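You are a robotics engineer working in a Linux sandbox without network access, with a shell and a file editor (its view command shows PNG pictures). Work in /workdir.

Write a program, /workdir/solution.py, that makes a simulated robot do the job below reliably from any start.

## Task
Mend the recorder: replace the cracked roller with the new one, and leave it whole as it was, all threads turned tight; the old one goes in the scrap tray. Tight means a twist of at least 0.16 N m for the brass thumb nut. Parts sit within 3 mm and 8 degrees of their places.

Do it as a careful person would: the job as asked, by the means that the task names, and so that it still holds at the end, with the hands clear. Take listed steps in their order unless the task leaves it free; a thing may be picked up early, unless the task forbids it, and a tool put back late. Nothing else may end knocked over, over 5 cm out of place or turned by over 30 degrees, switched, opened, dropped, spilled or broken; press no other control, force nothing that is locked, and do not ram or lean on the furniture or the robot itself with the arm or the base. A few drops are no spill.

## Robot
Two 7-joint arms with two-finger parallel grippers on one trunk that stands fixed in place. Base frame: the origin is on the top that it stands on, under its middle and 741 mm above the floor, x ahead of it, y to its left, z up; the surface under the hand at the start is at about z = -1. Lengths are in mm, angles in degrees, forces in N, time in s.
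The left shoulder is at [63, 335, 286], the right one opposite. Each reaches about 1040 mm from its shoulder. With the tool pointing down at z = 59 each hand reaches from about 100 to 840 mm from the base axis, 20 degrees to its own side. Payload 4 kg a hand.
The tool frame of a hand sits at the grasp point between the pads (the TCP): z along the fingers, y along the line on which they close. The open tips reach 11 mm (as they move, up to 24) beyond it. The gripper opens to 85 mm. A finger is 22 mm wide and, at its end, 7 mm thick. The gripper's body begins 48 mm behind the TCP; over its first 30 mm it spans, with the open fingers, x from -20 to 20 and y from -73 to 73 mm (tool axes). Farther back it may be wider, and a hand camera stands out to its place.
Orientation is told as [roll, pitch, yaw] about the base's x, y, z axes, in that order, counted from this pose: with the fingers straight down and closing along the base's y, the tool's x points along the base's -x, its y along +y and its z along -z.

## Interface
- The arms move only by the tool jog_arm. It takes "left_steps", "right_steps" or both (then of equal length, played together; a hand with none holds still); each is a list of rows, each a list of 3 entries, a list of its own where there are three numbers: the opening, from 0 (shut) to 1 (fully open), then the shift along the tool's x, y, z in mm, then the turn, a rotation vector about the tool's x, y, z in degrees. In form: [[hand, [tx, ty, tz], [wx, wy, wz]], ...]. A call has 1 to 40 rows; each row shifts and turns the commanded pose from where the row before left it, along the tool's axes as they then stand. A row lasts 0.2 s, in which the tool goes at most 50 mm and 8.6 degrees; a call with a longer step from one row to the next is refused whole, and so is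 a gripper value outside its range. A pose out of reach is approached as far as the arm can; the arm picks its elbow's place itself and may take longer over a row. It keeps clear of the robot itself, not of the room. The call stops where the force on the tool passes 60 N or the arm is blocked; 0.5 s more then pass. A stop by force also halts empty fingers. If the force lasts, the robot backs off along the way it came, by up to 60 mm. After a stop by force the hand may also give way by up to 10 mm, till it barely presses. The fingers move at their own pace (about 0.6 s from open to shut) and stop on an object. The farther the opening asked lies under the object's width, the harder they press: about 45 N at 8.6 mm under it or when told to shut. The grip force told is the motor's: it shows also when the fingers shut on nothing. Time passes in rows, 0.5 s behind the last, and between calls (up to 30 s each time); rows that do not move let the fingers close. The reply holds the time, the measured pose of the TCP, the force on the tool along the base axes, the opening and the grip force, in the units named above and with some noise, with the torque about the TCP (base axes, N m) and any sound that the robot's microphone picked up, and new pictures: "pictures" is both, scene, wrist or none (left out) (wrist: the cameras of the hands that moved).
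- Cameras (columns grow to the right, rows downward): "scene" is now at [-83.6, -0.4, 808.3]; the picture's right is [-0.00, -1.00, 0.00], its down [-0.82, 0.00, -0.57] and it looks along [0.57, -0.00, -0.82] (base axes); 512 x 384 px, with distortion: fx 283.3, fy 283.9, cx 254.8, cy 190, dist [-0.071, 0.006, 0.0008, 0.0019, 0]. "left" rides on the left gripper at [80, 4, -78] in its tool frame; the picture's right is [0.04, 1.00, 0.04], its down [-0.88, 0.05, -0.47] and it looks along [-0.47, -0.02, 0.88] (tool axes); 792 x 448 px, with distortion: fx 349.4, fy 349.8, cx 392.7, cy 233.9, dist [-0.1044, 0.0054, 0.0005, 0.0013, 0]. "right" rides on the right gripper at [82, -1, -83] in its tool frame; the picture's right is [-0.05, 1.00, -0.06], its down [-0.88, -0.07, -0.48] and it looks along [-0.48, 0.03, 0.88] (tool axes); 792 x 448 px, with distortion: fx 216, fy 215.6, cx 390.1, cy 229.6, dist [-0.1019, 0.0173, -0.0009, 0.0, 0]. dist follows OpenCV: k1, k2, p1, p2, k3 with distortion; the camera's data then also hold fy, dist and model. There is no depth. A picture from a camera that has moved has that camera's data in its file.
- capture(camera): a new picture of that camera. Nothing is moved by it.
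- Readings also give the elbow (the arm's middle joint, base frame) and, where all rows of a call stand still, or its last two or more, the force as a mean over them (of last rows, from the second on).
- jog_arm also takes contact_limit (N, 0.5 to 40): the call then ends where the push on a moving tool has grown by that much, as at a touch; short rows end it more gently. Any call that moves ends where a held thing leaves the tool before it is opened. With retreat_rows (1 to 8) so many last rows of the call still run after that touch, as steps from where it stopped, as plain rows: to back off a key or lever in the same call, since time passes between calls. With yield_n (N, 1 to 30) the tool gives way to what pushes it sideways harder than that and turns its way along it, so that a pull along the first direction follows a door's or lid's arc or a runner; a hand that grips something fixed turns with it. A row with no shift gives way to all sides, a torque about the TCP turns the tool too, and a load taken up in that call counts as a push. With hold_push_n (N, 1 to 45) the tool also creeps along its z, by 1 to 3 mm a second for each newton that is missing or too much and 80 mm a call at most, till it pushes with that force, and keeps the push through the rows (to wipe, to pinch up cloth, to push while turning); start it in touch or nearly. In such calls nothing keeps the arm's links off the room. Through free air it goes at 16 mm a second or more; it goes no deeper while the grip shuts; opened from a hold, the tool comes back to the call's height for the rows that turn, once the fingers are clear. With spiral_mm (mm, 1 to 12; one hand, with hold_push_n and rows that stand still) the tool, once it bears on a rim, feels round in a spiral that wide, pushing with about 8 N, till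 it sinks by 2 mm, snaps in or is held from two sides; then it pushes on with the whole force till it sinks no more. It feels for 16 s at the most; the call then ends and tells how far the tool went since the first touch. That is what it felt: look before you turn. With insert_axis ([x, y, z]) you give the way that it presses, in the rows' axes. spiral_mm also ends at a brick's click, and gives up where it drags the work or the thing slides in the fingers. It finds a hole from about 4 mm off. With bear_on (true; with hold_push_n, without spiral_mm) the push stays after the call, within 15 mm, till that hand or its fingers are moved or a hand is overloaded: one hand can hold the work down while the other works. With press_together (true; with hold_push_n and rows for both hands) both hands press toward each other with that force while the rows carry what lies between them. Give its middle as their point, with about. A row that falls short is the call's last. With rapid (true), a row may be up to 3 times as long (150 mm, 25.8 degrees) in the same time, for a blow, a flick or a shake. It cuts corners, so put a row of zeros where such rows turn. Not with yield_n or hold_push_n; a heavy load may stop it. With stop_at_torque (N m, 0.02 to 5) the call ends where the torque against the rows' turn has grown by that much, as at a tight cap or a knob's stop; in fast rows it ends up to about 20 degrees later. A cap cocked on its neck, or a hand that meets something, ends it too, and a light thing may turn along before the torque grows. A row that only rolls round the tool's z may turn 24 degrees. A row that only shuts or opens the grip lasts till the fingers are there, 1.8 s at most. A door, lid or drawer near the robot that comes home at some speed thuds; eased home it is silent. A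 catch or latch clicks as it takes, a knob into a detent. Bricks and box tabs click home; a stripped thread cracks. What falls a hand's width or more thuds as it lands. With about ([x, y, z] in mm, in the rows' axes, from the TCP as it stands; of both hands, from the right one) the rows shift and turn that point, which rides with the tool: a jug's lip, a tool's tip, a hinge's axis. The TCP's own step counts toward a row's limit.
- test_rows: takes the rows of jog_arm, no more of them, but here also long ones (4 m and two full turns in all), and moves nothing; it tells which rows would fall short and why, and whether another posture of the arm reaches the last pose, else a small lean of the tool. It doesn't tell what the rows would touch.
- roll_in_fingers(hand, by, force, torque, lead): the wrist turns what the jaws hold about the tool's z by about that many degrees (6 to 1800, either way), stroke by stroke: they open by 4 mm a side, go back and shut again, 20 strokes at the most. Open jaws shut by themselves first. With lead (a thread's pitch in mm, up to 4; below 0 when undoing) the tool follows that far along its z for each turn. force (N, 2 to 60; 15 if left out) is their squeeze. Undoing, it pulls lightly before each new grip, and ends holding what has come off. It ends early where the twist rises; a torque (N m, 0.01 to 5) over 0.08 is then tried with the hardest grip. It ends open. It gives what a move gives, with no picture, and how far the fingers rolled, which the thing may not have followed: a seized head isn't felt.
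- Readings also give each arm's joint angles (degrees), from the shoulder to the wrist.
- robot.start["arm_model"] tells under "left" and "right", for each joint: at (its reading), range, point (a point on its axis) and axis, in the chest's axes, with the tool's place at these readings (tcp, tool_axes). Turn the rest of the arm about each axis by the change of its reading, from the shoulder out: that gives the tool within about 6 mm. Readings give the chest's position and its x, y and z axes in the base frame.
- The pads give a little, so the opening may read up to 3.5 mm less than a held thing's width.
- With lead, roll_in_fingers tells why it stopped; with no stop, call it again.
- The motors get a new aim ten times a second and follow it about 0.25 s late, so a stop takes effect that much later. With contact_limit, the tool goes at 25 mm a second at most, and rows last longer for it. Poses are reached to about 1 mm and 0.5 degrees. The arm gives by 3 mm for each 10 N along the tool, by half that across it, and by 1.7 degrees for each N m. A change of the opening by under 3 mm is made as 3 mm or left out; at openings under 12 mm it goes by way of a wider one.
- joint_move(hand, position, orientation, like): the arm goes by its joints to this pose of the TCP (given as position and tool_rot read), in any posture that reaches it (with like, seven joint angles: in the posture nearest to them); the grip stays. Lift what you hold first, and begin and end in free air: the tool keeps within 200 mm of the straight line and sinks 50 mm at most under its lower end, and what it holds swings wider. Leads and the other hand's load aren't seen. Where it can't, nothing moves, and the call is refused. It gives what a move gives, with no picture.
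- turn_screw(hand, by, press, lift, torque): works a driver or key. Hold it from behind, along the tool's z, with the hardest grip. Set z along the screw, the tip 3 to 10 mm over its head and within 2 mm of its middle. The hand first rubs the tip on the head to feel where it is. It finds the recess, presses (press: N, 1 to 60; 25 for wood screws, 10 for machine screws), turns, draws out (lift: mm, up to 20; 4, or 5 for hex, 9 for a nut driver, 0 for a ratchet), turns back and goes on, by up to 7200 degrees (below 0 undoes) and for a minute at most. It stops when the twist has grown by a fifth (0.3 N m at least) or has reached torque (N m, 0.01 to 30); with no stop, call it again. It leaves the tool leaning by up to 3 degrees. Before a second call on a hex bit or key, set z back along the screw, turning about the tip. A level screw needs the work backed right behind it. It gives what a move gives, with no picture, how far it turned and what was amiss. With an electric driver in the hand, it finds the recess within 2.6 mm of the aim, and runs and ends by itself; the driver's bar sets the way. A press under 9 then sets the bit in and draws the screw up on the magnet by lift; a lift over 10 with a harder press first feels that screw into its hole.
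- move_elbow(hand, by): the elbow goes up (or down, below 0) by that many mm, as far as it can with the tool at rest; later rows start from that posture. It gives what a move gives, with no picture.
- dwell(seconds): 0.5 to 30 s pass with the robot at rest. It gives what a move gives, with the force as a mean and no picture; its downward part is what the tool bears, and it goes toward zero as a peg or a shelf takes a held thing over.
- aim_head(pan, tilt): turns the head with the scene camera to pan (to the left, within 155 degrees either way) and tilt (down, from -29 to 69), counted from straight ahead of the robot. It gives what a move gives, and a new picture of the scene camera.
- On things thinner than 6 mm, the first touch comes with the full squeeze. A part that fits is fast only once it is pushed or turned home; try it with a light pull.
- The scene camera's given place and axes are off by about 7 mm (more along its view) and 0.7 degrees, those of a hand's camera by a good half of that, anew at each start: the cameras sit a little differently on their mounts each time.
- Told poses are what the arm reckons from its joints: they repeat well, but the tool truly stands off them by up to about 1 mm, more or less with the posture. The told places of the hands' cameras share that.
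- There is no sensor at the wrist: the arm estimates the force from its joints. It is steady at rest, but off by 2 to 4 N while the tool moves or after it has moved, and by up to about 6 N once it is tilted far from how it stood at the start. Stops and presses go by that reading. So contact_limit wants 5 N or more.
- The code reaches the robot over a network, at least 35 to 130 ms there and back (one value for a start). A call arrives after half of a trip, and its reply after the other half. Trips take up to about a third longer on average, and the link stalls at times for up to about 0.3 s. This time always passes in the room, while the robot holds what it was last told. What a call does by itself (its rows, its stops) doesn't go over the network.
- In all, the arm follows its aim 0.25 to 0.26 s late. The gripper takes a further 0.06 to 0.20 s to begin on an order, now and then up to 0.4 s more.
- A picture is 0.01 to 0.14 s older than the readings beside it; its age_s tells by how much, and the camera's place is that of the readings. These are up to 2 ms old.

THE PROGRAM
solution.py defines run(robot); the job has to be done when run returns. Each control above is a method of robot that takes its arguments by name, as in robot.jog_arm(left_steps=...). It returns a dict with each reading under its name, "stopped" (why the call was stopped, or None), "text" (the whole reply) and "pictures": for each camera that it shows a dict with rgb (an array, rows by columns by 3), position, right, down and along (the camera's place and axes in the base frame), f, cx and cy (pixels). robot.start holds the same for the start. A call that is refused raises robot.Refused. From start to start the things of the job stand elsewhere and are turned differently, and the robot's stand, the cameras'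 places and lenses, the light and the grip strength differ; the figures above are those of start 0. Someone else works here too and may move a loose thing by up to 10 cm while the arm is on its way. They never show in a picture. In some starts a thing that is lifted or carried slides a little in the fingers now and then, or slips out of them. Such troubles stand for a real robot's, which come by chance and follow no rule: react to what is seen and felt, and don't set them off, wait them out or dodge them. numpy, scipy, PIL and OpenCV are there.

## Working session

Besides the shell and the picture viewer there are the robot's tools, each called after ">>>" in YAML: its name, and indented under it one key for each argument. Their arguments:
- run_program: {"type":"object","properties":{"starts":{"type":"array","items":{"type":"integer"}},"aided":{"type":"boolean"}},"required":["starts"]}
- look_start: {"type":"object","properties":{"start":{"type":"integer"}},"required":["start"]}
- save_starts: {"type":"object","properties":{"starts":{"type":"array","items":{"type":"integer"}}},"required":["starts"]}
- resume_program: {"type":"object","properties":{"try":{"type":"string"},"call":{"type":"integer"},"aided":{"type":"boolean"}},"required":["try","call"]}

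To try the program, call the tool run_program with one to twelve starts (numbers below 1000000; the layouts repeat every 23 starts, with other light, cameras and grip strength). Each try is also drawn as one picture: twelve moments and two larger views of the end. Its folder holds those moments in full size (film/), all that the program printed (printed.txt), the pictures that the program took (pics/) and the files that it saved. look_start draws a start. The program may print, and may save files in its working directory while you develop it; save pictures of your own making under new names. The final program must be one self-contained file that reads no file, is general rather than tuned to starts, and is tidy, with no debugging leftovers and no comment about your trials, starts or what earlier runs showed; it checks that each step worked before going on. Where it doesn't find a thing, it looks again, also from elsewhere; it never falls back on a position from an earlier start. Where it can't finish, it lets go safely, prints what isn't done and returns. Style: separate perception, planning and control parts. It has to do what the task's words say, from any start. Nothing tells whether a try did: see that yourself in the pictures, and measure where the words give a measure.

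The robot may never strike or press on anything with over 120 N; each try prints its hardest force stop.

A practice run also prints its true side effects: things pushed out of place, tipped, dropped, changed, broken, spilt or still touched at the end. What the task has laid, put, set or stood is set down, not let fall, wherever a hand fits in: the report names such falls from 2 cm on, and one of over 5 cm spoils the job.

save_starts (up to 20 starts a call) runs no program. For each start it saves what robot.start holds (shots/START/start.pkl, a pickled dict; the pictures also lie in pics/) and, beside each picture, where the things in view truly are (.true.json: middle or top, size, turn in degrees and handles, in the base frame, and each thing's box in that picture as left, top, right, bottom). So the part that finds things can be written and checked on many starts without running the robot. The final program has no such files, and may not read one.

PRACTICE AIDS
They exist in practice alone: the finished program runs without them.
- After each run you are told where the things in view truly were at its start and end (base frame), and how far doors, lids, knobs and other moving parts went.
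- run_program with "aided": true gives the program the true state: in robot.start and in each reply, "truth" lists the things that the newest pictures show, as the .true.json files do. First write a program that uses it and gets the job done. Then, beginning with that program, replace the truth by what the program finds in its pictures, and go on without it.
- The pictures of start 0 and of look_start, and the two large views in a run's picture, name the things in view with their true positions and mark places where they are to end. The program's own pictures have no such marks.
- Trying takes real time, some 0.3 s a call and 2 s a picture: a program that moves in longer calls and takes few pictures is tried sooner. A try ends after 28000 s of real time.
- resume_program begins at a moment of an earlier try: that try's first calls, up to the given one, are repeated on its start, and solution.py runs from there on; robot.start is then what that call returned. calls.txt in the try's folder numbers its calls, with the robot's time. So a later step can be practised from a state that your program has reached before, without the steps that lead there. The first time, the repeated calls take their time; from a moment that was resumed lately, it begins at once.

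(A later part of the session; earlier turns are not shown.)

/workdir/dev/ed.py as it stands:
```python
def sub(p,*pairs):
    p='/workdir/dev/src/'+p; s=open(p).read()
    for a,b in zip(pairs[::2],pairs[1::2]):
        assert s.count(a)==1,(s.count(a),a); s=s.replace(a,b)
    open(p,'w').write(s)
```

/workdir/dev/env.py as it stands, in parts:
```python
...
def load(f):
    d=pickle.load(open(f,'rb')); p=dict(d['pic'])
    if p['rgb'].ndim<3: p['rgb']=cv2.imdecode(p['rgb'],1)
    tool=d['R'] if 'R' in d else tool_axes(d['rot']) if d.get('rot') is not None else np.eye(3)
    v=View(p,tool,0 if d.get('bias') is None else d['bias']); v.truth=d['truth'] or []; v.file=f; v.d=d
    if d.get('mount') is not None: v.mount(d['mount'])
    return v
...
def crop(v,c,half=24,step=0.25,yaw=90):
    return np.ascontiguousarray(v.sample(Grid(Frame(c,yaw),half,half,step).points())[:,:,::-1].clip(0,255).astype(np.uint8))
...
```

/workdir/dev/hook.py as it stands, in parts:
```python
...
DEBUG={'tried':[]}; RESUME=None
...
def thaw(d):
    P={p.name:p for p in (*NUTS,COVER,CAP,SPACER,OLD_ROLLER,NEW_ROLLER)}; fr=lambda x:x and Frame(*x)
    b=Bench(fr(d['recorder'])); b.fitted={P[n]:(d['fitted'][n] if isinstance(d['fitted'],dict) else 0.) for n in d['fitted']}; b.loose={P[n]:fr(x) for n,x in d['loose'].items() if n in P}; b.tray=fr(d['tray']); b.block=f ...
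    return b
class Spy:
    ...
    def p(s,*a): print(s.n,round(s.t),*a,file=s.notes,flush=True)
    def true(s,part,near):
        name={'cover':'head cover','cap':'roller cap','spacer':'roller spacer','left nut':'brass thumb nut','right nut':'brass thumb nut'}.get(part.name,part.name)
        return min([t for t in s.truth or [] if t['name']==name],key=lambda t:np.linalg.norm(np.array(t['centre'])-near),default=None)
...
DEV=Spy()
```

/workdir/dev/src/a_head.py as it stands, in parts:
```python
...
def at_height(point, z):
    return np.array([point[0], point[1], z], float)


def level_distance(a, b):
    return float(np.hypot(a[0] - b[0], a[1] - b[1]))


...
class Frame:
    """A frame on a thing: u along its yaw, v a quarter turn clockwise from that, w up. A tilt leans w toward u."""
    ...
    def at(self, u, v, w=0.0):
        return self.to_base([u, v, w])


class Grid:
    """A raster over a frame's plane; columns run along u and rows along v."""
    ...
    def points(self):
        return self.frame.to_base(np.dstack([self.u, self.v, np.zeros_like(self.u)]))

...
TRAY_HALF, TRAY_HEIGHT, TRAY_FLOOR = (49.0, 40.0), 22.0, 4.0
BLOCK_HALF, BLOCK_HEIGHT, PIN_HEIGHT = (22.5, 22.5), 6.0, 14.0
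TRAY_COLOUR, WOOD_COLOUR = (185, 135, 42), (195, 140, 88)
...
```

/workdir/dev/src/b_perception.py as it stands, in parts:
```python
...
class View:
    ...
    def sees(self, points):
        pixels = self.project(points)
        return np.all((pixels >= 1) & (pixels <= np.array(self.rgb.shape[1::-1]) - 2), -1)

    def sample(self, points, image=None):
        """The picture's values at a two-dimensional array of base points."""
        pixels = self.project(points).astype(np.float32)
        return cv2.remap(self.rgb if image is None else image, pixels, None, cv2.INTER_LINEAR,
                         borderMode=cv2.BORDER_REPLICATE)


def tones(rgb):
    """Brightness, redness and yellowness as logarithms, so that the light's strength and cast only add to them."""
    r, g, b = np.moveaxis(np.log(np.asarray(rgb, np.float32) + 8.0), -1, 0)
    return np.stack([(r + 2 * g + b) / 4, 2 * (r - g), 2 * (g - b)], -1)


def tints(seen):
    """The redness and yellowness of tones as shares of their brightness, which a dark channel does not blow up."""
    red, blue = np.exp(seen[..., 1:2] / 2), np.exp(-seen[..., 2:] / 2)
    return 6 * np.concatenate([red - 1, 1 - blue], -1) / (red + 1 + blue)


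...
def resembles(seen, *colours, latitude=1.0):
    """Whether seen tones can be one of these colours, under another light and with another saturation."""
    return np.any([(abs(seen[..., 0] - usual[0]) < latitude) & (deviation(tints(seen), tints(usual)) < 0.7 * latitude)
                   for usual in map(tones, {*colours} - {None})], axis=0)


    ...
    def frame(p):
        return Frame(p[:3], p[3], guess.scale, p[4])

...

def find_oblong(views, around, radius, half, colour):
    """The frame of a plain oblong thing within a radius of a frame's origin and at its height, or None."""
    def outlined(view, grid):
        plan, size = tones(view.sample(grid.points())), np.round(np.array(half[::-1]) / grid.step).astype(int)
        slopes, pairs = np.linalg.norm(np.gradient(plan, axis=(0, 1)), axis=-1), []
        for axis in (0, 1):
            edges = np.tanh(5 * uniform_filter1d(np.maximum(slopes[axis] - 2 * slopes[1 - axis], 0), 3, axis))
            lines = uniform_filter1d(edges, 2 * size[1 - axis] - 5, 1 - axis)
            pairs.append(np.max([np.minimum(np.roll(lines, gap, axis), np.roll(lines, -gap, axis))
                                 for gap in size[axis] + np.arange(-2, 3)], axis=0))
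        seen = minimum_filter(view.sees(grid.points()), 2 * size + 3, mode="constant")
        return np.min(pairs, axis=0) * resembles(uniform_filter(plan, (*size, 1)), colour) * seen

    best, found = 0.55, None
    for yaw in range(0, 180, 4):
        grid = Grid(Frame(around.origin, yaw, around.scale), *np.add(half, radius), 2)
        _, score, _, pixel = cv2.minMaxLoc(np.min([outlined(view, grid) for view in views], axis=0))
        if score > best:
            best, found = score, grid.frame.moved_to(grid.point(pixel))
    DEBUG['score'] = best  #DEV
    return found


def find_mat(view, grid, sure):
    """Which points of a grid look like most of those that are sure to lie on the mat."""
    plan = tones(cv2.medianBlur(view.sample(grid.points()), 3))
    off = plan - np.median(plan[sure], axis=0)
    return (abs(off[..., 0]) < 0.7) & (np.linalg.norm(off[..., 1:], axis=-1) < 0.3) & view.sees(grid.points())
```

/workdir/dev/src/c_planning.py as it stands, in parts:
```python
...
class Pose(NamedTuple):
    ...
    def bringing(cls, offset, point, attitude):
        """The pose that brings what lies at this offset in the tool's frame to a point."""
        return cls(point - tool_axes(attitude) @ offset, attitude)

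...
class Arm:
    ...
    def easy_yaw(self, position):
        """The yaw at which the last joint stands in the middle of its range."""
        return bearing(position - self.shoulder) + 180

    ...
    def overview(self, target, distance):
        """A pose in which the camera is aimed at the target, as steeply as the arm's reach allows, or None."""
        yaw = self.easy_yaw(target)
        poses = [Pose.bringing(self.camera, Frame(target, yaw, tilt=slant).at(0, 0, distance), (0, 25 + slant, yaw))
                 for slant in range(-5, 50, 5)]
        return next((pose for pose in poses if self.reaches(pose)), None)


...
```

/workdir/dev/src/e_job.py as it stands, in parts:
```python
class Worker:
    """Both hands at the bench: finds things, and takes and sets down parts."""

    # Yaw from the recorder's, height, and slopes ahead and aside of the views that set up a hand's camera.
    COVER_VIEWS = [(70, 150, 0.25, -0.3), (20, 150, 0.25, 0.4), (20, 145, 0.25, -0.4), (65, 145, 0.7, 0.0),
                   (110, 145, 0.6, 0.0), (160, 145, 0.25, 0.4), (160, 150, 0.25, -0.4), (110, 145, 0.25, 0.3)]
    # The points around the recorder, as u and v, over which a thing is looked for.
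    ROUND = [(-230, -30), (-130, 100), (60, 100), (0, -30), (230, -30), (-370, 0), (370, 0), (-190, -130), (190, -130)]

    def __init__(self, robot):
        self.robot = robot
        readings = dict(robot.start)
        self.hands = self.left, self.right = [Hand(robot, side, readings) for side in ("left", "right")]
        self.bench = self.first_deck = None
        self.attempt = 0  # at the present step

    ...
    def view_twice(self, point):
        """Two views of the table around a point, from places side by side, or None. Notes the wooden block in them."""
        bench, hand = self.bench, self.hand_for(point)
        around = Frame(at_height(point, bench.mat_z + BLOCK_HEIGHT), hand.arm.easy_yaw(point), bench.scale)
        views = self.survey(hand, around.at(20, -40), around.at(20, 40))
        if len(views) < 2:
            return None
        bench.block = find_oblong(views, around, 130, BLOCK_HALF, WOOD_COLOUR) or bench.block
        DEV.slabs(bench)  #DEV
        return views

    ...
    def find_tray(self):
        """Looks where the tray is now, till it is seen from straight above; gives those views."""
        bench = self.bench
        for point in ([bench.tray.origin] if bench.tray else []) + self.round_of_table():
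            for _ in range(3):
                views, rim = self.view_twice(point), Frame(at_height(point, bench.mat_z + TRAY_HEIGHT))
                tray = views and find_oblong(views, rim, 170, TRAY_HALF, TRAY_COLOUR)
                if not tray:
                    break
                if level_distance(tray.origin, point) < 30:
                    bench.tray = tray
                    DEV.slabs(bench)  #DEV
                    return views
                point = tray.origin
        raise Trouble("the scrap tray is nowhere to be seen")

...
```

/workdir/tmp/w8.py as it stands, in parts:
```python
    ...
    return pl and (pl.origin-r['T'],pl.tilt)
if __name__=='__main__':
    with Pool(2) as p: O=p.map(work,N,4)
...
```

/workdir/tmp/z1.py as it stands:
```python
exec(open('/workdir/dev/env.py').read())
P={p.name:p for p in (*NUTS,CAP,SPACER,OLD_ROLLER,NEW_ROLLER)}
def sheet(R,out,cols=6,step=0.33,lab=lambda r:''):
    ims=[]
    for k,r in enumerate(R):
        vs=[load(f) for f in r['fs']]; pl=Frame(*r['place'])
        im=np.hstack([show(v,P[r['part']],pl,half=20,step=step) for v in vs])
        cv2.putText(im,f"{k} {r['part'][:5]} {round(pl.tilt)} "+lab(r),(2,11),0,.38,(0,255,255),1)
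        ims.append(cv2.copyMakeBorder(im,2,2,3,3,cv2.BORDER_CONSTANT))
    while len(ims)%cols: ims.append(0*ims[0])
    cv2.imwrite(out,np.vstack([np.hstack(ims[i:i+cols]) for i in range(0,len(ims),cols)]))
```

>>> run_program:
  starts: [147,161,162,163,164,165,166,167,168,169,170,171]
  aided: true

```text
start 147: the program ran to its end; ended at 1413 s after 922 calls; force stops 0; side effects: none; picture: runs/050_start147/film.png
truly, at the start (base frame, mm): new roller middle [527.0, -193.0, 15.0], turned 164.0 degrees; head cover middle [570.0, 32.0, 98.0], turned 90.0 degrees; brass thumb nut middle [570.0, -20.0, 123.0], turned 90.0 degrees; brass thumb nut middle [570.0, 84.0, 123.0], turned 90.0 degrees; reel scrap top [659.0, -183.0, 13.0], turned -110.0 degrees; recorder leaflet middle [211.0, 57.0, 128.0], turned 83.0 degrees; reel tape recorder middle [513.0, 32.0, 68.0], turned 90.0 degrees; scrap tray middle [659.0, -183.0, 20.0], turned -110.0 degrees; tour t-shirt middle [330.0, -444.0, 33.0], its own corners (two of the hem, then the upper outer ends) [[304.0, -385.0, -1.0], [353.0, -434.0, -1.0], [322.0, -550.0, -1.0], [292.0, -470.0, -1.0]], the middle of its top edge [309.0, -461.0, 75.0], 17% lying open; recorder project board middle [537.0, 47.0, 10.0], turned 91.0 degrees
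truly, at the end (base frame, mm): head cover middle [571.0, 32.0, 98.0], turned 89.0 degrees; brass thumb nut middle [570.0, -20.0, 123.0], turned 113.0 degrees; brass thumb nut middle [571.0, 84.0, 123.0], turned 124.0 degrees; cracked roller middle [660.0, -180.0, 19.0], turned 60.0 degrees; reel scrap top [660.0, -182.0, 13.0], turned -110.0 degrees; tour t-shirt middle [330.0, -444.0, 33.0], its own corners (two of the hem, then the upper outer ends) [[304.0, -385.0, -1.0], [353.0, -434.0, -1.0], [322.0, -550.0, -1.0], [292.0, -470.0, -1.0]], the middle of its top edge [309.0, -461.0, 75.0], 17% lying open; red patch plug middle [419.0, 486.0, 4.0], turned -168.0 degrees; red patch plug middle [455.0, 487.0, 4.0], turned -40.0 degrees; orange patch plug middle [379.0, 485.0, 4.0], turned -8.0 degrees; orange patch plug middle [344.0, 484.0, 4.0], turned -160.0 degrees; red patch lead middle [434.0, 594.0, 1.0]; orange patch lead middle [358.0, 593.0, 1.0]
The new roller is in, the recorder is whole again and the cracked roller is in the scrap tray.

start 161: the program ran to its end; ended at 178 s after 128 calls; force stops 0; side effects: none; picture: runs/050_start161/film.png
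truly, at the start (base frame, mm): new roller middle [497.0, -197.0, 16.0], turned -45.0 degrees; head cover middle [579.0, -16.0, 100.0], turned 97.0 degrees; brass thumb nut middle [586.0, -69.0, 126.0], turned 97.0 degrees; brass thumb nut middle [573.0, 36.0, 126.0], turned 97.0 degrees; reel scrap top [482.0, -296.0, 14.0], turned 156.0 degrees; reel tape recorder middle [522.0, -24.0, 70.0], turned 97.0 degrees; recorder project board middle [535.0, 1.0, 11.0], turned 85.0 degrees; recorder leaflet middle [209.0, -10.0, 124.0], turned 92.0 degrees; scrap tray middle [482.0, -296.0, 21.0], turned 156.0 degrees; tour t-shirt middle [274.0, -465.0, 34.0], its own corners (two of the hem, then the upper outer ends) [[255.0, -403.0, 0.0], [298.0, -457.0, 0.0], [254.0, -569.0, 0.0], [233.0, -486.0, 0.0]], the middle of its top edge [251.0, -479.0, 75.0], 17% lying open
truly, at the end (base frame, mm): new roller middle [497.0, -197.0, 16.0], turned -45.0 degrees; head cover middle [579.0, -16.0, 100.0], turned 97.0 degrees; brass thumb nut middle [586.0, -69.0, 126.0], turned 97.0 degrees; brass thumb nut middle [573.0, 36.0, 126.0], turned 97.0 degrees; reel scrap top [482.0, -296.0, 14.0], turned 156.0 degrees; orange patch plug middle [426.0, 451.0, 6.0], turned -14.0 degrees; red patch plug middle [465.0, 448.0, 6.0], turned -176.0 degrees; orange patch plug middle [391.0, 454.0, 6.0], turned -172.0 degrees; tour t-shirt middle [274.0, -465.0, 34.0], its own corners (two of the hem, then the upper outer ends) [[255.0, -403.0, 0.0], [298.0, -457.0, 0.0], [254.0, -569.0, 0.0], [233.0, -486.0, 0.0]], the middle of its top edge [251.0, -479.0, 75.0], 17% lying open; red patch plug middle [501.0, 445.0, 6.0], turned -37.0 degrees; orange patch lead middle [418.0, 563.0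, 2.0]; red patch lead middle [493.0, 556.0, 2.0]; scrap tray middle [482.0, -296.0, 21.0], turned 156.0 degrees
Could not find supplies: the scrap tray is nowhere to be seen. Not done: find supplies, unscrew the left nut, unscrew the right nut, take off the cover, pull off the cap, take off the spacer, scrap the cracked roller, fit the new roller, fit the spacer, press on the cap, fit the cover, screw on the left nut, screw on the right nut, free hands.

start 162: the program ran to its end; ended at 1503 s after 965 calls; force stops 0; side effects: none; picture: runs/050_start162/film.png
truly, at the start (base frame, mm): head cover middle [550.0, 172.0, 95.0], turned 85.0 degrees; brass thumb nut middle [546.0, 120.0, 121.0], turned 85.0 degrees; brass thumb nut middle [554.0, 225.0, 121.0], turned 85.0 degrees; reel scrap top [527.0, -149.0, 9.0], turned -150.0 degrees; recorder leaflet middle [276.0, 307.0, 121.0], turned 86.0 degrees; reel tape recorder middle [492.0, 177.0, 64.0], turned 85.0 degrees; scrap tray middle [527.0, -149.0, 16.0], turned -150.0 degrees; tour t-shirt middle [256.0, -301.0, 28.0], its own corners (two of the hem, then the upper outer ends) [[236.0, -239.0, -5.0], [279.0, -293.0, -5.0], [237.0, -406.0, -5.0], [215.0, -323.0, -6.0]], the middle of its top edge [233.0, -315.0, 70.0], 17% lying open
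truly, at the end (base frame, mm): head cover middle [553.0, 172.0, 95.0], turned 85.0 degrees; brass thumb nut middle [548.0, 120.0, 121.0], turned 77.0 degrees; brass thumb nut middle [557.0, 224.0, 121.0], turned -59.0 degrees; cracked roller middle [527.0, -151.0, 15.0], turned 14.0 degrees; reel scrap top [528.0, -150.0, 9.0], turned -150.0 degrees; recorder leaflet middle [276.0, 307.0, 121.0], turned 86.0 degrees; red patch plug middle [475.0, 572.0, 0.0], turned -13.0 degrees; red patch plug middle [411.0, 615.0, 0.0], turned 167.0 degrees; tour t-shirt middle [256.0, -301.0, 28.0], its own corners (two of the hem, then the upper outer ends) [[236.0, -239.0, -5.0], [279.0, -293.0, -5.0], [237.0, -406.0, -5.0], [215.0, -323.0, -6.0]], the middle of its top edge [233.0, -315.0, 70.0], 17% lying open; orange patch plug middle [395.0, 617.0, 0.0], turned 6.0 degrees; orange patch plug middle [317.0, 592.0, 0.0], turned -174.0 degrees; reel tape recorder middle [495.0, 177.0, 64.0], turned 85.0 degrees
The new roller is in, the recorder is whole again and the cracked roller is in the scrap tray.

start 163: the program ran to its end; ended at 1476 s after 862 calls; force stops 0; side effects: none; picture: runs/050_start163/film.png
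truly, at the start (base frame, mm): new roller middle [512.0, -191.0, 20.0], turned -63.0 degrees; head cover middle [546.0, 39.0, 102.0], turned 95.0 degrees; brass thumb nut middle [550.0, -15.0, 128.0], turned 95.0 degrees; brass thumb nut middle [541.0, 94.0, 128.0], turned 95.0 degrees; reel scrap top [405.0, -183.0, 12.0], turned 0.0 degrees; reel tape recorder middle [485.0, 34.0, 70.0], turned 95.0 degrees; recorder project board middle [510.0, 50.0, 9.0], turned 87.0 degrees; scrap tray middle [405.0, -183.0, 19.0], turned 0.0 degrees; recorder leaflet middle [186.0, -22.0, 126.0], turned 92.0 degrees; tour t-shirt middle [265.0, -423.0, 31.0], its own corners (two of the hem, then the upper outer ends) [[244.0, -362.0, -2.0], [288.0, -415.0, -2.0], [248.0, -528.0, -2.0], [225.0, -445.0, -3.0]], the middle of its top edge [242.0, -438.0, 73.0], 17% lying open
truly, at the end (base frame, mm): head cover middle [547.0, 38.0, 102.0], turned 95.0 degrees; brass thumb nut middle [551.0, -16.0, 128.0], turned -141.0 degrees; brass thumb nut middle [542.0, 93.0, 128.0], turned -69.0 degrees; cracked roller middle [405.0, -185.0, 18.0], turned -12.0 degrees; reel scrap top [405.0, -184.0, 12.0], turned 0.0 degrees; red patch plug middle [427.0, 496.0, 3.0], turned -174.0 degrees; red patch plug middle [463.0, 494.0, 3.0], turned -41.0 degrees; orange patch plug middle [388.0, 498.0, 3.0], turned -13.0 degrees; tour t-shirt middle [265.0, -423.0, 31.0], its own corners (two of the hem, then the upper outer ends) [[244.0, -362.0, -2.0], [288.0, -415.0, -2.0], [248.0, -528.0, -2.0], [225.0, -445.0, -3.0]], the middle of its top edge [242.0, -438.0, 73.0], 17% lying open; orange patch plug middle [352.0, 500.0, 3.0], turned -167.0 degrees; red patch lead middle [451.0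, 604.0, -1.0]; orange patch lead middle [376.0, 608.0, -1.0]
The new roller is in, the recorder is whole again and the cracked roller is in the scrap tray.

start 164: the program ran to its end; ended at 1424 s after 872 calls; force stops 0; side effects: none; picture: runs/050_start164/film.png
truly, at the start (base frame, mm): new roller middle [566.0, -196.0, 22.0], turned 40.0 degrees; head cover middle [576.0, 57.0, 101.0], turned 103.0 degrees; brass thumb nut middle [588.0, 5.0, 127.0], turned 103.0 degrees; brass thumb nut middle [563.0, 108.0, 127.0], turned 103.0 degrees; reel scrap top [472.0, -212.0, 15.0], turned -80.0 degrees; scrap tray middle [472.0, -212.0, 22.0], turned -80.0 degrees; reel tape recorder middle [519.0, 43.0, 70.0], turned 103.0 degrees; recorder leaflet middle [256.0, 39.0, 129.0], turned 87.0 degrees; tour t-shirt middle [342.0, -469.0, 34.0], its own corners (two of the hem, then the upper outer ends) [[315.0, -410.0, 1.0], [364.0, -459.0, 1.0], [335.0, -575.0, 1.0], [304.0, -495.0, 0.0]], the middle of its top edge [321.0, -486.0, 76.0], 17% lying open; recorder project board middle [541.0, 25.0, 11.0], turned 92.0 degrees
truly, at the end (base frame, mm): head cover middle [576.0, 56.0, 101.0], turned 103.0 degrees; brass thumb nut middle [588.0, 5.0, 127.0], turned 7.0 degrees; brass thumb nut middle [564.0, 108.0, 127.0], turned 122.0 degrees; cracked roller middle [472.0, -211.0, 20.0], turned 52.0 degrees; reel scrap top [473.0, -213.0, 15.0], turned -80.0 degrees; tour t-shirt middle [342.0, -469.0, 34.0], its own corners (two of the hem, then the upper outer ends) [[315.0, -410.0, 1.0], [364.0, -459.0, 1.0], [335.0, -575.0, 1.0], [304.0, -495.0, 0.0]], the middle of its top edge [321.0, -486.0, 76.0], 17% lying open;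 red patch plug middle [487.0, 467.0, 6.0], turned -13.0 degrees; red patch plug middle [388.0, 509.0, 6.0], turned 157.0 degrees; orange patch plug middle [353.0, 461.0, 6.0], turned 5.0 degrees; orange patch plug middle [299.0, 481.0, 6.0], turned 143.0 degrees; orange patch lead middle [356.0, 571.0, 2.0]; red patch lead middle [478.0, 587.0, 2.0]; scrap tray middle [473.0, -213.0, 22.0], turned -80.0 degrees
The new roller is in, the recorder is whole again and the cracked roller is in the scrap tray.

start 165: the program ran to its end; ended at 1386 s after 809 calls; force stops 0; side effects: none; picture: runs/050_start165/film.png
truly, at the start (base frame, mm): new roller middle [567.0, -285.0, 17.0], turned -56.0 degrees; head cover middle [564.0, -94.0, 105.0], turned 86.0 degrees; brass thumb nut middle [560.0, -148.0, 131.0], turned 86.0 degrees; brass thumb nut middle [568.0, -40.0, 131.0], turned 86.0 degrees; reel scrap top [419.0, -359.0, 15.0], turned 3.0 degrees; scrap tray middle [419.0, -359.0, 22.0], turned 3.0 degrees; reel tape recorder middle [503.0, -90.0, 73.0], turned 86.0 degrees; tour t-shirt middle [290.0, -587.0, 35.0], its own corners (two of the hem, then the upper outer ends) [[267.0, -526.0, 1.0], [313.0, -578.0, 1.0], [276.0, -692.0, 1.0], [250.0, -610.0, 1.0]], the middle of its top edge [268.0, -602.0, 76.0], 17% lying open; recorder leaflet middle [228.0, -65.0, 129.0], turned 81.0 degrees; recorder project board middle [524.0, -108.0, 12.0], turned 88.0 degrees
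truly, at the end (base frame, mm): head cover middle [565.0, -95.0, 105.0], turned 85.0 degrees; brass thumb nut middle [560.0, -148.0, 131.0], turned 61.0 degrees; brass thumb nut middle [569.0, -40.0, 131.0], turned 31.0 degrees; cracked roller middle [418.0, -357.0, 21.0], turned -3.0 degrees; reel scrap top [420.0, -359.0, 15.0], turned 3.0 degrees; scrap tray middle [420.0, -359.0, 22.0], turned 3.0 degrees; red patch lead middle [431.0, 452.0, 2.0]; orange patch lead middle [375.0, 447.0, 2.0]; red patch plug middle [455.0, 350.0, 7.0], turned -40.0 degrees; red patch plug middle [429.0, 335.0, 7.0], turned -6.0 degrees; orange patch plug middle [390.0, 336.0, 7.0], turned -10.0 degrees; orange patch plug middle [354.0, 337.0, 7.0], turned -169.0 degrees; tour t-shirt middle [290.0, -587.0, 35.0], its own corners (two of the hem, then the upper outer ends) [[267.0, -526.0, 1.0], [313.0, -578.0, 1.0], [276.0, -692.0, 1.0], [250.0, -610.0, 1.0]], the middle of its top edge [268.0, -602.0, 76.0], 17% lying open
The new roller is in, the recorder is whole again and the cracked roller is in the scrap tray.

start 166: the program ran to its end; ended at 1487 s after 842 calls; force stops 0; side effects: none; picture: runs/050_start166/film.png
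truly, at the start (base frame, mm): new roller middle [504.0, -164.0, 9.0], turned -3.0 degrees; head cover middle [561.0, 0.0, 93.0], turned 84.0 degrees; brass thumb nut middle [555.0, -52.0, 119.0], turned 84.0 degrees; brass thumb nut middle [567.0, 52.0, 119.0], turned 84.0 degrees; reel scrap top [406.0, -202.0, 8.0], turned 175.0 degrees; recorder leaflet middle [186.0, 18.0, 115.0], turned 83.0 degrees; scrap tray middle [406.0, -202.0, 15.0], turned 175.0 degrees; reel tape recorder middle [503.0, 6.0, 63.0], turned 84.0 degrees; recorder project board middle [512.0, 3.0, 4.0], turned 87.0 degrees; tour t-shirt middle [267.0, -471.0, 27.0], its own corners (two of the hem, then the upper outer ends) [[246.0, -410.0, -7.0], [290.0, -463.0, -7.0], [251.0, -576.0, -6.0], [227.0, -493.0, -7.0]], the middle of its top edge [245.0, -486.0, 69.0], 17% lying open
truly, at the end (base frame, mm): head cover middle [560.0, -1.0, 93.0], turned 84.0 degrees; brass thumb nut middle [555.0, -53.0, 119.0], turned 69.0 degrees; brass thumb nut middle [567.0, 52.0, 119.0], turned -171.0 degrees; cracked roller middle [409.0, -203.0, 13.0], turned -12.0 degrees; reel scrap top [407.0, -204.0, 8.0], turned 175.0 degrees; red patch plug middle [429.0, 448.0, -1.0], turned -174.0 degrees; red patch plug middle [464.0, 446.0, -1.0], turned -39.0 degrees; orange patch plug middle [389.0, 450.0, -1.0], turned -12.0 degrees; tour t-shirt middle [267.0, -471.0, 27.0], its own corners (two of the hem, then the upper outer ends) [[246.0, -410.0, -7.0], [290.0, -463.0, -7.0], [251.0, -576.0, -6.0], [227.0, -493.0, -7.0]], the middle of its top edge [245.0, -486.0, 69.0], 17% lying open; orange patch plug middle [354.0, 452.0, -1.0], turned -168.0 degrees; red patch lead middle [452.0,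 556.0, -5.0]; orange patch lead middle [377.0, 561.0, -5.0]; scrap tray middle [407.0, -204.0, 15.0], turned 175.0 degrees
The new roller is in, the recorder is whole again and the cracked roller is in the scrap tray.

start 167: the program ran to its end; ended at 1614 s after 974 calls; force stops 0; side effects: none; picture: runs/050_start167/film.png
truly, at the start (base frame, mm): head cover middle [558.0, -38.0, 96.0], turned 79.0 degrees; brass thumb nut middle [548.0, -89.0, 122.0], turned 79.0 degrees; brass thumb nut middle [568.0, 14.0, 122.0], turned 79.0 degrees; reel scrap top [513.0, -339.0, 11.0], turned -174.0 degrees; reel tape recorder middle [501.0, -27.0, 65.0], turned 79.0 degrees; recorder project board middle [524.0, -38.0, 6.0], turned 85.0 degrees; recorder leaflet middle [207.0, -27.0, 120.0], turned 100.0 degrees; red patch plug middle [456.0, 410.0, 1.0], turned -18.0 degrees; orange patch plug middle [417.0, 413.0, 1.0], turned -12.0 degrees
truly, at the end (base frame, mm): head cover middle [559.0, -37.0, 96.0], turned 79.0 degrees; brass thumb nut middle [550.0, -88.0, 122.0], turned 31.0 degrees; brass thumb nut middle [569.0, 16.0, 122.0], turned 63.0 degrees; cracked roller middle [515.0, -341.0, 17.0], turned -3.0 degrees; reel scrap top [514.0, -340.0, 11.0], turned -174.0 degrees; orange patch plug middle [417.0, 413.0, 1.0], turned -12.0 degrees; red patch plug middle [456.0, 410.0, 1.0], turned -18.0 degrees; orange patch plug middle [381.0, 417.0, 1.0], turned -174.0 degrees; red patch plug middle [488.0, 422.0, 1.0], turned 176.0 degrees; tour t-shirt middle [262.0, -503.0, 29.0], its own corners (two of the hem, then the upper outer ends) [[243.0, -441.0, -5.0], [286.0, -495.0, -5.0], [242.0, -607.0, -4.0], [221.0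, -523.0, -5.0]], the middle of its top edge [239.0, -516.0, 71.0], 17% lying open; orange patch lead middle [408.0, 525.0, -3.0]; scrap tray middle [514.0, -341.0, 18.0], turned -174.0 degrees; red patch lead middle [475.0, 525.0, -3.0]
The new roller is in, the recorder is whole again and the cracked roller is in the scrap tray.

start 168: the program ran to its end; ended at 1367 s after 819 calls; force stops 0; side effects: none; picture: runs/050_start168/film.png
truly, at the start (base frame, mm): new roller middle [592.0, -146.0, 14.0], turned 19.0 degrees; head cover middle [548.0, 161.0, 101.0], turned 102.0 degrees; brass thumb nut middle [560.0, 108.0, 128.0], turned 102.0 degrees; brass thumb nut middle [536.0, 214.0, 128.0], turned 102.0 degrees; reel scrap top [445.0, -123.0, 12.0], turned 37.0 degrees; recorder leaflet middle [203.0, 31.0, 120.0], turned 94.0 degrees; scrap tray middle [445.0, -123.0, 19.0], turned 37.0 degrees; reel tape recorder middle [489.0, 148.0, 70.0], turned 102.0 degrees; tour t-shirt middle [336.0, -373.0, 31.0], its own corners (two of the hem, then the upper outer ends) [[305.0, -316.0, -2.0], [357.0, -361.0, -2.0], [336.0, -479.0, -2.0], [300.0, -401.0, -3.0]], the middle of its top edge [316.0, -391.0, 73.0], 17% lying open; recorder project board middle [501.0, 134.0, 9.0], turned 96.0 degrees
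truly, at the end (base frame, mm): head cover middle [550.0, 162.0, 101.0], turned 102.0 degrees; brass thumb nut middle [561.0, 109.0, 128.0], turned -131.0 degrees; brass thumb nut middle [538.0, 216.0, 128.0], turned -10.0 degrees; cracked roller middle [447.0, -120.0, 18.0], turned 11.0 degrees; reel scrap top [447.0, -123.0, 12.0], turned 38.0 degrees; tour t-shirt middle [336.0, -373.0, 31.0], its own corners (two of the hem, then the upper outer ends) [[305.0, -316.0, -2.0], [357.0, -361.0, -2.0], [336.0, -479.0, -2.0], [300.0, -401.0, -3.0]], the middle of its top edge [316.0, -391.0, 73.0], 17% lying open; red patch plug middle [361.0, 553.0, 3.0], turned -128.0 degrees; red patch plug middle [346.0, 560.0, 3.0], turned -58.0 degrees; orange patch plug middle [307.0, 555.0, 3.0], turned -3.0 degrees; orange patch plug middle [271.0, 552.0, 3.0], turned -160.0 degrees; red patch lead middle [350.0, 666.0, -1.0]
The new roller is in, the recorder is whole again and the cracked roller is in the scrap tray.

start 169: the program ran to its end; ended at 1476 s after 955 calls; force stops 0; side effects: none; picture: runs/050_start169/film.png
truly, at the start (base frame, mm): head cover middle [569.0, 24.0, 95.0], turned 85.0 degrees; brass thumb nut middle [565.0, -28.0, 121.0], turned 85.0 degrees; brass thumb nut middle [573.0, 75.0, 121.0], turned 85.0 degrees; reel scrap top [443.0, -193.0, 10.0], turned 147.0 degrees; reel tape recorder middle [512.0, 28.0, 65.0], turned 85.0 degrees; recorder leaflet middle [232.0, -61.0, 124.0], turned 92.0 degrees; recorder project board middle [517.0, 36.0, 7.0], turned 92.0 degrees; scrap tray middle [443.0, -193.0, 17.0], turned 147.0 degrees
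truly, at the end (base frame, mm): head cover middle [571.0, 23.0, 95.0], turned 85.0 degrees; brass thumb nut middle [566.0, -28.0, 121.0], turned 67.0 degrees; brass thumb nut middle [575.0, 75.0, 121.0], turned -132.0 degrees; cracked roller middle [446.0, -191.0, 16.0], turned -39.0 degrees; reel scrap top [444.0, -194.0, 10.0], turned 147.0 degrees; tour t-shirt middle [318.0, -459.0, 30.0], its own corners (two of the hem, then the upper outer ends) [[291.0, -400.0, -4.0], [340.0, -448.0, -4.0], [311.0, -565.0, -3.0], [279.0, -484.0, -4.0]], the middle of its top edge [296.0, -475.0, 72.0], 17% lying open; red patch plug middle [429.0, 472.0, 2.0], turned -28.0 degrees; red patch plug middle [393.0, 471.0, 2.0], turned -171.0 degrees; orange patch plug middle [354.0, 470.0, 2.0], turned -5.0 degrees; orange patch plug middle [318.0, 468.0, 2.0], turned -166.0 degrees; red patch lead middle [406.0, 581.0, -2.0]; orange patch lead middle [331.0, 579.0, -2.0]; scrap tray middle [444.0, -194.0, 17.0], turned 147.0 degrees
The new roller is in, the recorder is whole again and the cracked roller is in the scrap tray.

start 170: the program ran to its end; ended at 1573 s after 1067 calls; force stops 0; side effects: none; picture: runs/050_start170/film.png
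truly, at the start (base frame, mm): new roller middle [527.0, -193.0, 15.0], turned 164.0 degrees; head cover middle [570.0, 32.0, 98.0], turned 90.0 degrees; brass thumb nut middle [570.0, -20.0, 123.0], turned 90.0 degrees; brass thumb nut middle [570.0, 84.0, 123.0], turned 90.0 degrees; reel scrap top [659.0, -183.0, 13.0], turned -110.0 degrees; reel tape recorder middle [513.0, 32.0, 68.0], turned 90.0 degrees; recorder leaflet middle [211.0, 57.0, 128.0], turned 83.0 degrees; recorder project board middle [537.0, 47.0, 10.0], turned 91.0 degrees; scrap tray middle [659.0, -183.0, 20.0], turned -110.0 degrees; tour t-shirt middle [330.0, -444.0, 33.0], its own corners (two of the hem, then the upper outer ends) [[304.0, -385.0, -1.0], [353.0, -434.0, -1.0], [322.0, -550.0, -1.0], [292.0, -470.0, -1.0]], the middle of its top edge [309.0, -461.0, 75.0], 17% lying open; red patch plug middle [419.0, 486.0, 4.0], turned -168.0 degrees; orange patch plug middle [379.0, 485.0, 4.0], turned -8.0 degrees; red patch plug middle [455.0, 487.0, 4.0], turned -40.0 degrees; orange patch plug middle [344.0, 484.0, 4.0], turned -160.0 degrees
truly, at the end (base frame, mm): head cover middle [570.0, 33.0, 98.0], turned 89.0 degrees; brass thumb nut middle [570.0, -20.0, 123.0], turned -4.0 degrees; brass thumb nut middle [571.0, 84.0, 123.0], turned 126.0 degrees; cracked roller middle [660.0, -182.0, 19.0], turned 59.0 degrees; reel scrap top [659.0, -182.0, 13.0], turned -110.0 degrees; tour t-shirt middle [330.0, -444.0, 33.0], its own corners (two of the hem, then the upper outer ends) [[304.0, -385.0, -1.0], [353.0, -434.0, -1.0], [322.0, -550.0, -1.0], [292.0, -470.0, -1.0]], the middle of its top edge [309.0, -461.0, 75.0], 17% lying open; red patch plug middle [419.0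, 486.0, 4.0], turned -168.0 degrees; red patch plug middle [455.0, 487.0, 4.0], turned -40.0 degrees; orange patch plug middle [379.0, 485.0, 4.0], turned -8.0 degrees; orange patch plug middle [344.0, 484.0, 4.0], turned -160.0 degrees; red patch lead middle [434.0, 594.0, 1.0]; orange patch lead middle [358.0, 593.0, 1.0]
The new roller is in, the recorder is whole again and the cracked roller is in the scrap tray.

start 171: the program ran to its end; ended at 1579 s after 1021 calls; force stops 0; side effects: none; picture: runs/050_start171/film.png
truly, at the start (base frame, mm): new roller middle [568.0, -303.0, 11.0], turned 84.0 degrees; head cover middle [572.0, -14.0, 97.0], turned 85.0 degrees; brass thumb nut middle [567.0, -68.0, 124.0], turned 85.0 degrees; brass thumb nut middle [577.0, 39.0, 124.0], turned 85.0 degrees; reel scrap top [434.0, -224.0, 9.0], turned -163.0 degrees; scrap tray middle [434.0, -224.0, 16.0], turned -163.0 degrees; reel tape recorder middle [513.0, -9.0, 66.0], turned 85.0 degrees; recorder leaflet middle [206.0, 56.0, 120.0], turned 81.0 degrees; tour t-shirt middle [281.0, -493.0, 29.0], its own corners (two of the hem, then the upper outer ends) [[258.0, -433.0, -4.0], [304.0, -485.0, -4.0], [266.0, -599.0, -4.0], [241.0, -516.0, -5.0]], the middle of its top edge [258.0, -508.0, 71.0], 17% lying open; recorder project board middle [516.0, -15.0, 7.0], turned 88.0 degrees
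truly, at the end (base frame, mm): head cover middle [571.0, -15.0, 97.0], turned 85.0 degrees; brass thumb nut middle [566.0, -68.0, 124.0], turned -52.0 degrees; brass thumb nut middle [577.0, 38.0, 124.0], turned -1.0 degrees; cracked roller middle [435.0, -224.0, 15.0], turned 5.0 degrees; reel scrap top [434.0, -225.0, 9.0], turned -163.0 degrees; red patch plug middle [423.0, 428.0, 1.0], turned -178.0 degrees; red patch plug middle [459.0, 426.0, 1.0], turned -16.0 degrees; tour t-shirt middle [281.0, -493.0, 29.0], its own corners (two of the hem, then the upper outer ends) [[258.0, -433.0, -4.0], [304.0, -485.0, -4.0], [266.0, -599.0, -4.0], [241.0, -516.0, -5.0]], the middle of its top edge [258.0, -508.0, 71.0], 17% lying open; orange patch plug middle [345.0, 429.0, 1.0], turned 1.0 degrees; orange patch plug middle [355.0, 390.0, 1.0], turned 166.0 degrees; orange patch lead middle [378.0, 513.0, -3.0]; red patch lead middle [446.0, 537.0, -3.0]; scrap tray middle [434.0, -225.0, 16.0], turned -163.0 degrees
The new roller is in, the recorder is whole again and the cracked roller is in the scrap tray.
```

```bash
cd /workdir; python dev/audit.py 'runs/050_*' | cut -c1-230; cut -c1-200 runs/050_start161/notes.txt; cat > tmp/w7.py <<'E'
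exec(open('/workdir/tmp/z6.py').read())
d='runs/050_start161'
fs=[f for f in sorted(glob.glob(d+'/v*.pkl')) if 'view_twice' in load(f).d['where']]
vs=[load(f) for f in fs]; b=thaw(vs[0].d['state']); T=np.array([482,-296,b.mat_z+TRAY_HEIGHT])
ims=[crop(v,T,100,0.8) for v in vs if v.sees(T)][:8]
ims+=[0*ims[0]]*(-len(ims)%4)
cv2.imwrite('tmp/s.png',np.vstack([np.hstack(ims[i:i+4]) for i in range(0,len(ims),4)]))
for k in (0,2):
    print(find_oblong(vs[k:k+2],Frame(T),170,TRAY_HALF,TRAY_COLOUR),DEBUG['score'],vs[k].focal)
    for v in vs[k:k+2]:
        t=tones(v.sample(Grid(Frame(T),20,20,2).points())).mean((0,1)); print(t,tints(t),tones(TRAY_COLOUR),tints(tones(TRAY_COLOUR)),resembles(t,TRAY_COLOUR))
E
python tmp/w7.py
```

```text
050_start147 ['5:0.371', '7:0.413'] new 1.2/0 cap 1.2/0 spa 1.1/0 | pop snap | 
050_start161 [] |  | 
050_start162 ['5:0.812', '4:0.547'] new 0.4/0 cap 1.0/0 spa 0.9/0 | pop snap | 678 screw_on right nut: it is not where it was; 730 screw_on right nut: it is not on its stud
050_start163 ['4:0.504', '4:0.445'] new 1.3/0 cap 1.2/0 spa 1.5/0 | pop snap | 
050_start164 ['4:0.397', '5:0.446'] new 0.3/0 cap 0.9/0 spa 0.8/0 | pop snap | 
050_start165 ['4:0.72', '4:0.596'] new 0.6/0 cap 0.7/0 spa 0.9/0 | pop snap | 
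050_start166 ['4:0.435', '4:0.502'] new 0.9/0 cap 0.8/0 spa 0.6/0 | pop snap | 
050_start167 ['5:0.422', '5:0.478'] new 1.0/0 cap 1.1/0 spa 0.6/0 | pop snap thud | 727 screw_on right nut: slipped out of the fingers
050_start168 ['4:0.443', '4:0.4'] new 2.0/0 cap 2.0/0 spa 1.2/0 | pop snap | 
050_start169 ['7:0.458', '7:0.466'] new 1.0/0 cap 0.4/0 spa 0.6/0 | pop snap | 
050_start170 ['10:0.401', '10:0.323'] new 1.3/0 cap 1.3/0 spa 1.3/0 | pop snap | 453 fit cover: ers did not get hold of it
050_start171 ['5:0.324', '10:0.499'] new 1.8/0 cap 1.0/0 spa 1.5/0 | pop snap thud | 697 screw_on right nut: slipped out of the fingers; 727 screw_on right nut: slipped out of the fingers
2 0 == 0 get_bearings
30 51 recorder [579.41 -17.1  119.3 ] 97.14 0.997 (array([579., -16., 120.]), 97.0) [ 0.12  0.76 -7.82  0.06  0.24  0.34] 8
54 79 right [579.34 -16.19 119.3 ] 97.09 0.999 (array([579., -16., 120.]), 97.0) [ 4.64  0.96 -1.28  0.27 -0.34  0.24] 8
57 84 == 1 find_supplies
62 87 slabs None ([482.0, -296.0, 21.0], 156.0) [-207.35  -62.23]
123 172 FAILED ['mend', 'persist', 'find_supplies', 'find_tray']
None 0.55 [189.6 190. ]
[4.69 0.46 2.07] [0.6  1.48] [4.78 0.6  2.1 ] [0.78 1.45] True
[4.86 0.44 1.86] [0.56 1.37] [4.78 0.6  2.1 ] [0.78 1.45] True
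None 0.55 [189.6 190. ]
[4.7  0.41 1.93] [0.52 1.42] [4.78 0.6  2.1 ] [0.78 1.45] True
[4.52 0.24 1.22] [0.28 1.02] [4.78 0.6  2.1 ] [0.78 1.45] True
```

View /workdir/tmp/s.png

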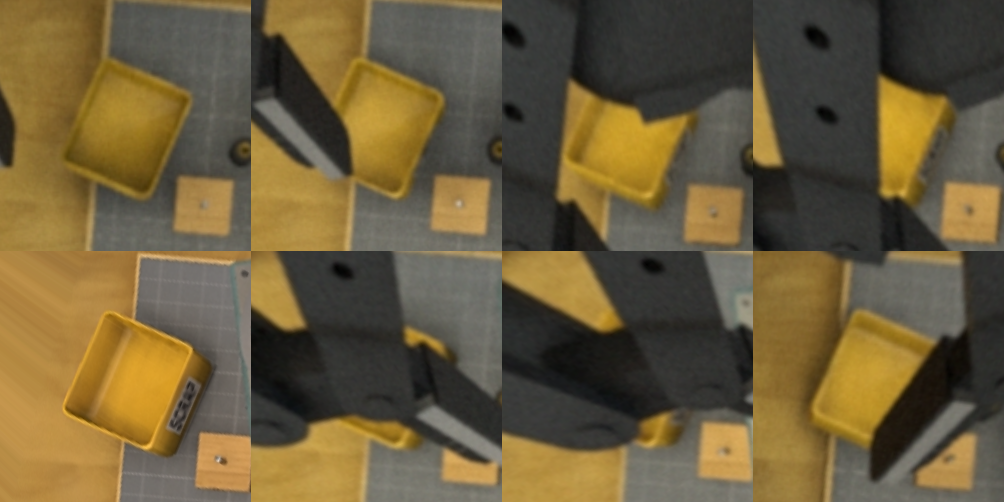

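```bash
cd /workdir && cat > tmp/x1.py <<'E'
exec(open('/workdir/tmp/z6.py').read())
from multiprocessing import Pool
import inspect as I
src=open('dev/src/b_perception.py').read(); a=src.index('def find_oblong'); exec(src[a:src.index('def find_mat')].replace('0.55, None','0.0, None'))
def work(d):
    out=[]
    fs=[f for f in sorted(glob.glob(d+'/v*.pkl')) if 'view_twice' in pickle.load(open(f,'rb'))['where']]
    T=None; n=0
    for f,g in zip(fs[::2],fs[1::2]):
        vs=[load(f),load(g)]; b=thaw(vs[0].d['state']); t=true(vs[0],'scrap tray')+true(vs[1],'scrap tray')
        if t: T=t[0]['centre']
        if T is None: continue
        c=np.mean([v.position+v.axes[2]*(b.mat_z-v.position[2])/v.axes[2,2] for v in vs],0); dist=level_distance(c,T)
        if dist<50:
            n+=1
            if n>1: continue
        row=[f[5:23],dist]
        for S in (vs,vs[:1],vs[1:]):
            x=find_oblong(S,Frame(at_height(c,b.mat_z+TRAY_HEIGHT)),170,TRAY_HALF,TRAY_COLOUR); row+=[DEBUG['score'],x and level_distance(x.origin,T)]
        out.append(row)
        if len(out)>5: break
    return out
if __name__=='__main__':
    with Pool(2) as p: R=sum(p.map(work,sorted(sum([glob.glob(f'runs/{k}_*') for k in sys.argv[1:]],[])),1),[])
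    pickle.dump(R,open('tmp/trays.pkl','wb'))
    print('centred',np.sort([r[2] if (r[3] or 99)<15 else -r[2] for r in R if r[1]<50]))
    print('false pair',np.sort([r[2] for r in R if (r[3] or 99)>15])[-12:])
    print('false single',np.sort([r[k] for r in R for k in(4,6) if (r[k+1] or 99)>15])[-12:])
    print([np.round(np.array(r[1:],float),2).tolist() for r in R if '161' in r[0]])
E
time python tmp/x1.py 044 048 049 050
```

```text
centred [0.62 0.64 0.64 0.73 0.74 0.76 0.77 0.77 0.78 0.85 0.86 0.87 0.89 0.9  0.91 0.91 0.91 0.91 0.92 0.93 0.94 0.94 0.95 0.95 0.96 0.96 0.97 0.97 0.97 0.97 0.98 0.98 0.99]
false pair [0.19 0.2  0.2  0.2  0.21 0.21 0.21 0.22 0.23 0.26 0.27 0.27]
false single [0.41 0.42 0.43 0.43 0.43 0.44 0.44 0.44 0.48 0.49 0.5  0.63]
[[102.2, 0.36, 9.16, 0.64, 3.82, 0.36, 9.16], [261.34, 0.19, 189.53, 0.23, 188.33, 0.32, 189.93], [417.06, 0.17, 372.42, 0.4, 316.8, 0.31, 387.4], [286.21, 0.15, 207.73, 0.29, 209.57, 0.21, 424.45], [531.1, 0.08, 371.21, 0.3, 392.28, 0.21, 309.98], [147.81, 0.31, 8.53, 0.4, 14.83, 0.4, 5.78]]
real	3m21.225s
user	6m24.636s
sys	0m2.828s
```

```bash
cd /workdir && python - <<'E'
exec(open('dev/ed.py').read())
sub('b_perception.py','''    """The frame of a plain oblong thing within a radius of a frame's origin and at its height, or None."""''',
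'''    """How clearly a plain oblong thing shows within a radius of a frame's origin and at its height, and its frame."""''',
'''    best, found = 0.55, None
''','''    best, found = 0.0, around
''','''    DEBUG['score'] = best  #DEV
    return found
''','''    DEBUG['score'] = best  #DEV
    return best, found
''')
sub('c_planning.py','''        yaw = self.easy_yaw(target)
        poses = [Pose.bringing(self.camera, Frame(target, yaw, tilt=slant).at(0, 0, distance), (0, 25 + slant, yaw))
''','''        yaw = self.easy_yaw(target)
        pitch = 25 + 33 * self.least_slope  # a wide lens can keep the target farther from the fingers in its picture
        poses = [Pose.bringing(self.camera, Frame(target, yaw, tilt=slant).at(0, 0, distance), (0, pitch + slant, yaw))
''')
sub('e_job.py','''        bench.block = find_oblong(views, around, 130, BLOCK_HALF, WOOD_COLOUR) or bench.block
''','''        clearness, block = find_oblong(views, around, 130, BLOCK_HALF, WOOD_COLOUR)
        if clearness > 0.55:
            bench.block = block
''','''                tray = views and find_oblong(views, rim, 170, TRAY_HALF, TRAY_COLOUR)
                if not tray:
                    break
                if level_distance(tray.origin, point) < 30:
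''','''                clearness, tray = find_oblong(views, rim, 170, TRAY_HALF, TRAY_COLOUR) if views else (0.0, None)
                DEV.p('tray', round(clearness, 2), tray and round(level_distance(tray.origin, point)))  #DEV
                if clearness < 0.28:
                    break
                if clearness > 0.4 and level_distance(tray.origin, point) < 30:
''','''(-190, -130), (190, -130)]''','''(-190, -130), (190, -130),
             (-310, -100)]''')
E
sed -n '/screw_on right nut/,$p' runs/050_start162/notes.txt | grep -v torques | cut -c1-170 | sed -n 8,30p; python dev/build.py
```

```text
694 1103 close right nut (array([ 251., -134., -103.]), 0) ('true', array([0.37, 0.13, 0.  ]), 0) 1
699 1108 close right nut (array([ 251., -134., -102.]), 0) ('true', array([0.33, 0.09, 0.54]), 0) 1
708 1118 picked right nut l w 22.0 [ 0.11 -0.   20.25] 0 (array([-0.23, -0.2 , -0.75]), 0)
714 1128 over the post right nut l w 22.0 [ 0.11 -0.   20.25] 0 (array([ 0.46,  0.59, -0.45]), 0)
716 1131 put on right nut True [-0.27 -0.36  1.35]
730 1160 SETBACK Setback('it is not on its stud') persist>screw_on>start_thread>turn_nut
739 1175 search right nut None ('true', array([-44.,   7.,  11.]), 90) 1
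739 1175  lead right nut (array([-44.,   8.,  12.]), 90) ('true', array([ 1.21, -0.17,  1.3 ]), 90) 2
744 1186 close right nut (array([-43.,   8.,  11.]), 87) ('true', array([1.6 , 0.78, 0.09]), 90) 1
749 1192 close right nut (array([-43.,   8.,  12.]), 88) ('true', array([1.54, 0.65, 0.41]), 90) 2
758 1204 picked right nut l w 22.8 [ 0.33  0.   20.19] -92 (array([-1.66, -0.11,  0.41]), 90)
765 1218 set down right nut [200.01 -55.86] [ 0. 55. 95.] True [-1.15 -1.17  0.56]
774 1230 close right nut (array([ 203.,  -60., -103.]), 0) ('true', array([-0.29, -0.05, -0.28]), 0) 1
783 1242 picked right nut l w 22.4 [ 0.34  0.   20.65] 0 (array([-0.06,  0.76, -0.75]), 0)
789 1250 over the post right nut l w 22.4 [ 0.34  0.   20.65] 0 (array([-0.1 ,  0.42, -0.55]), 0)
791 1254 put on right nut True [ 0.12 -0.01  1.55]
818 1310 picked right nut l w 21.3 [-0.53 -0.   20.57] 0 (array([ 0.03, -0.08, -2.07]), 0)
902 1433 twist 0 3.5 -0.005
949 1477 twist 1 3.5 0.547
955 1488 follow (array([ 0.47, -0.38,  0.  ]), -0.13)
963 1498 felt right nut True 0.0 (array([-0.3,  0.3,  0.9]), 0)
963 1498 == 14 free_hands
1724 lines
```

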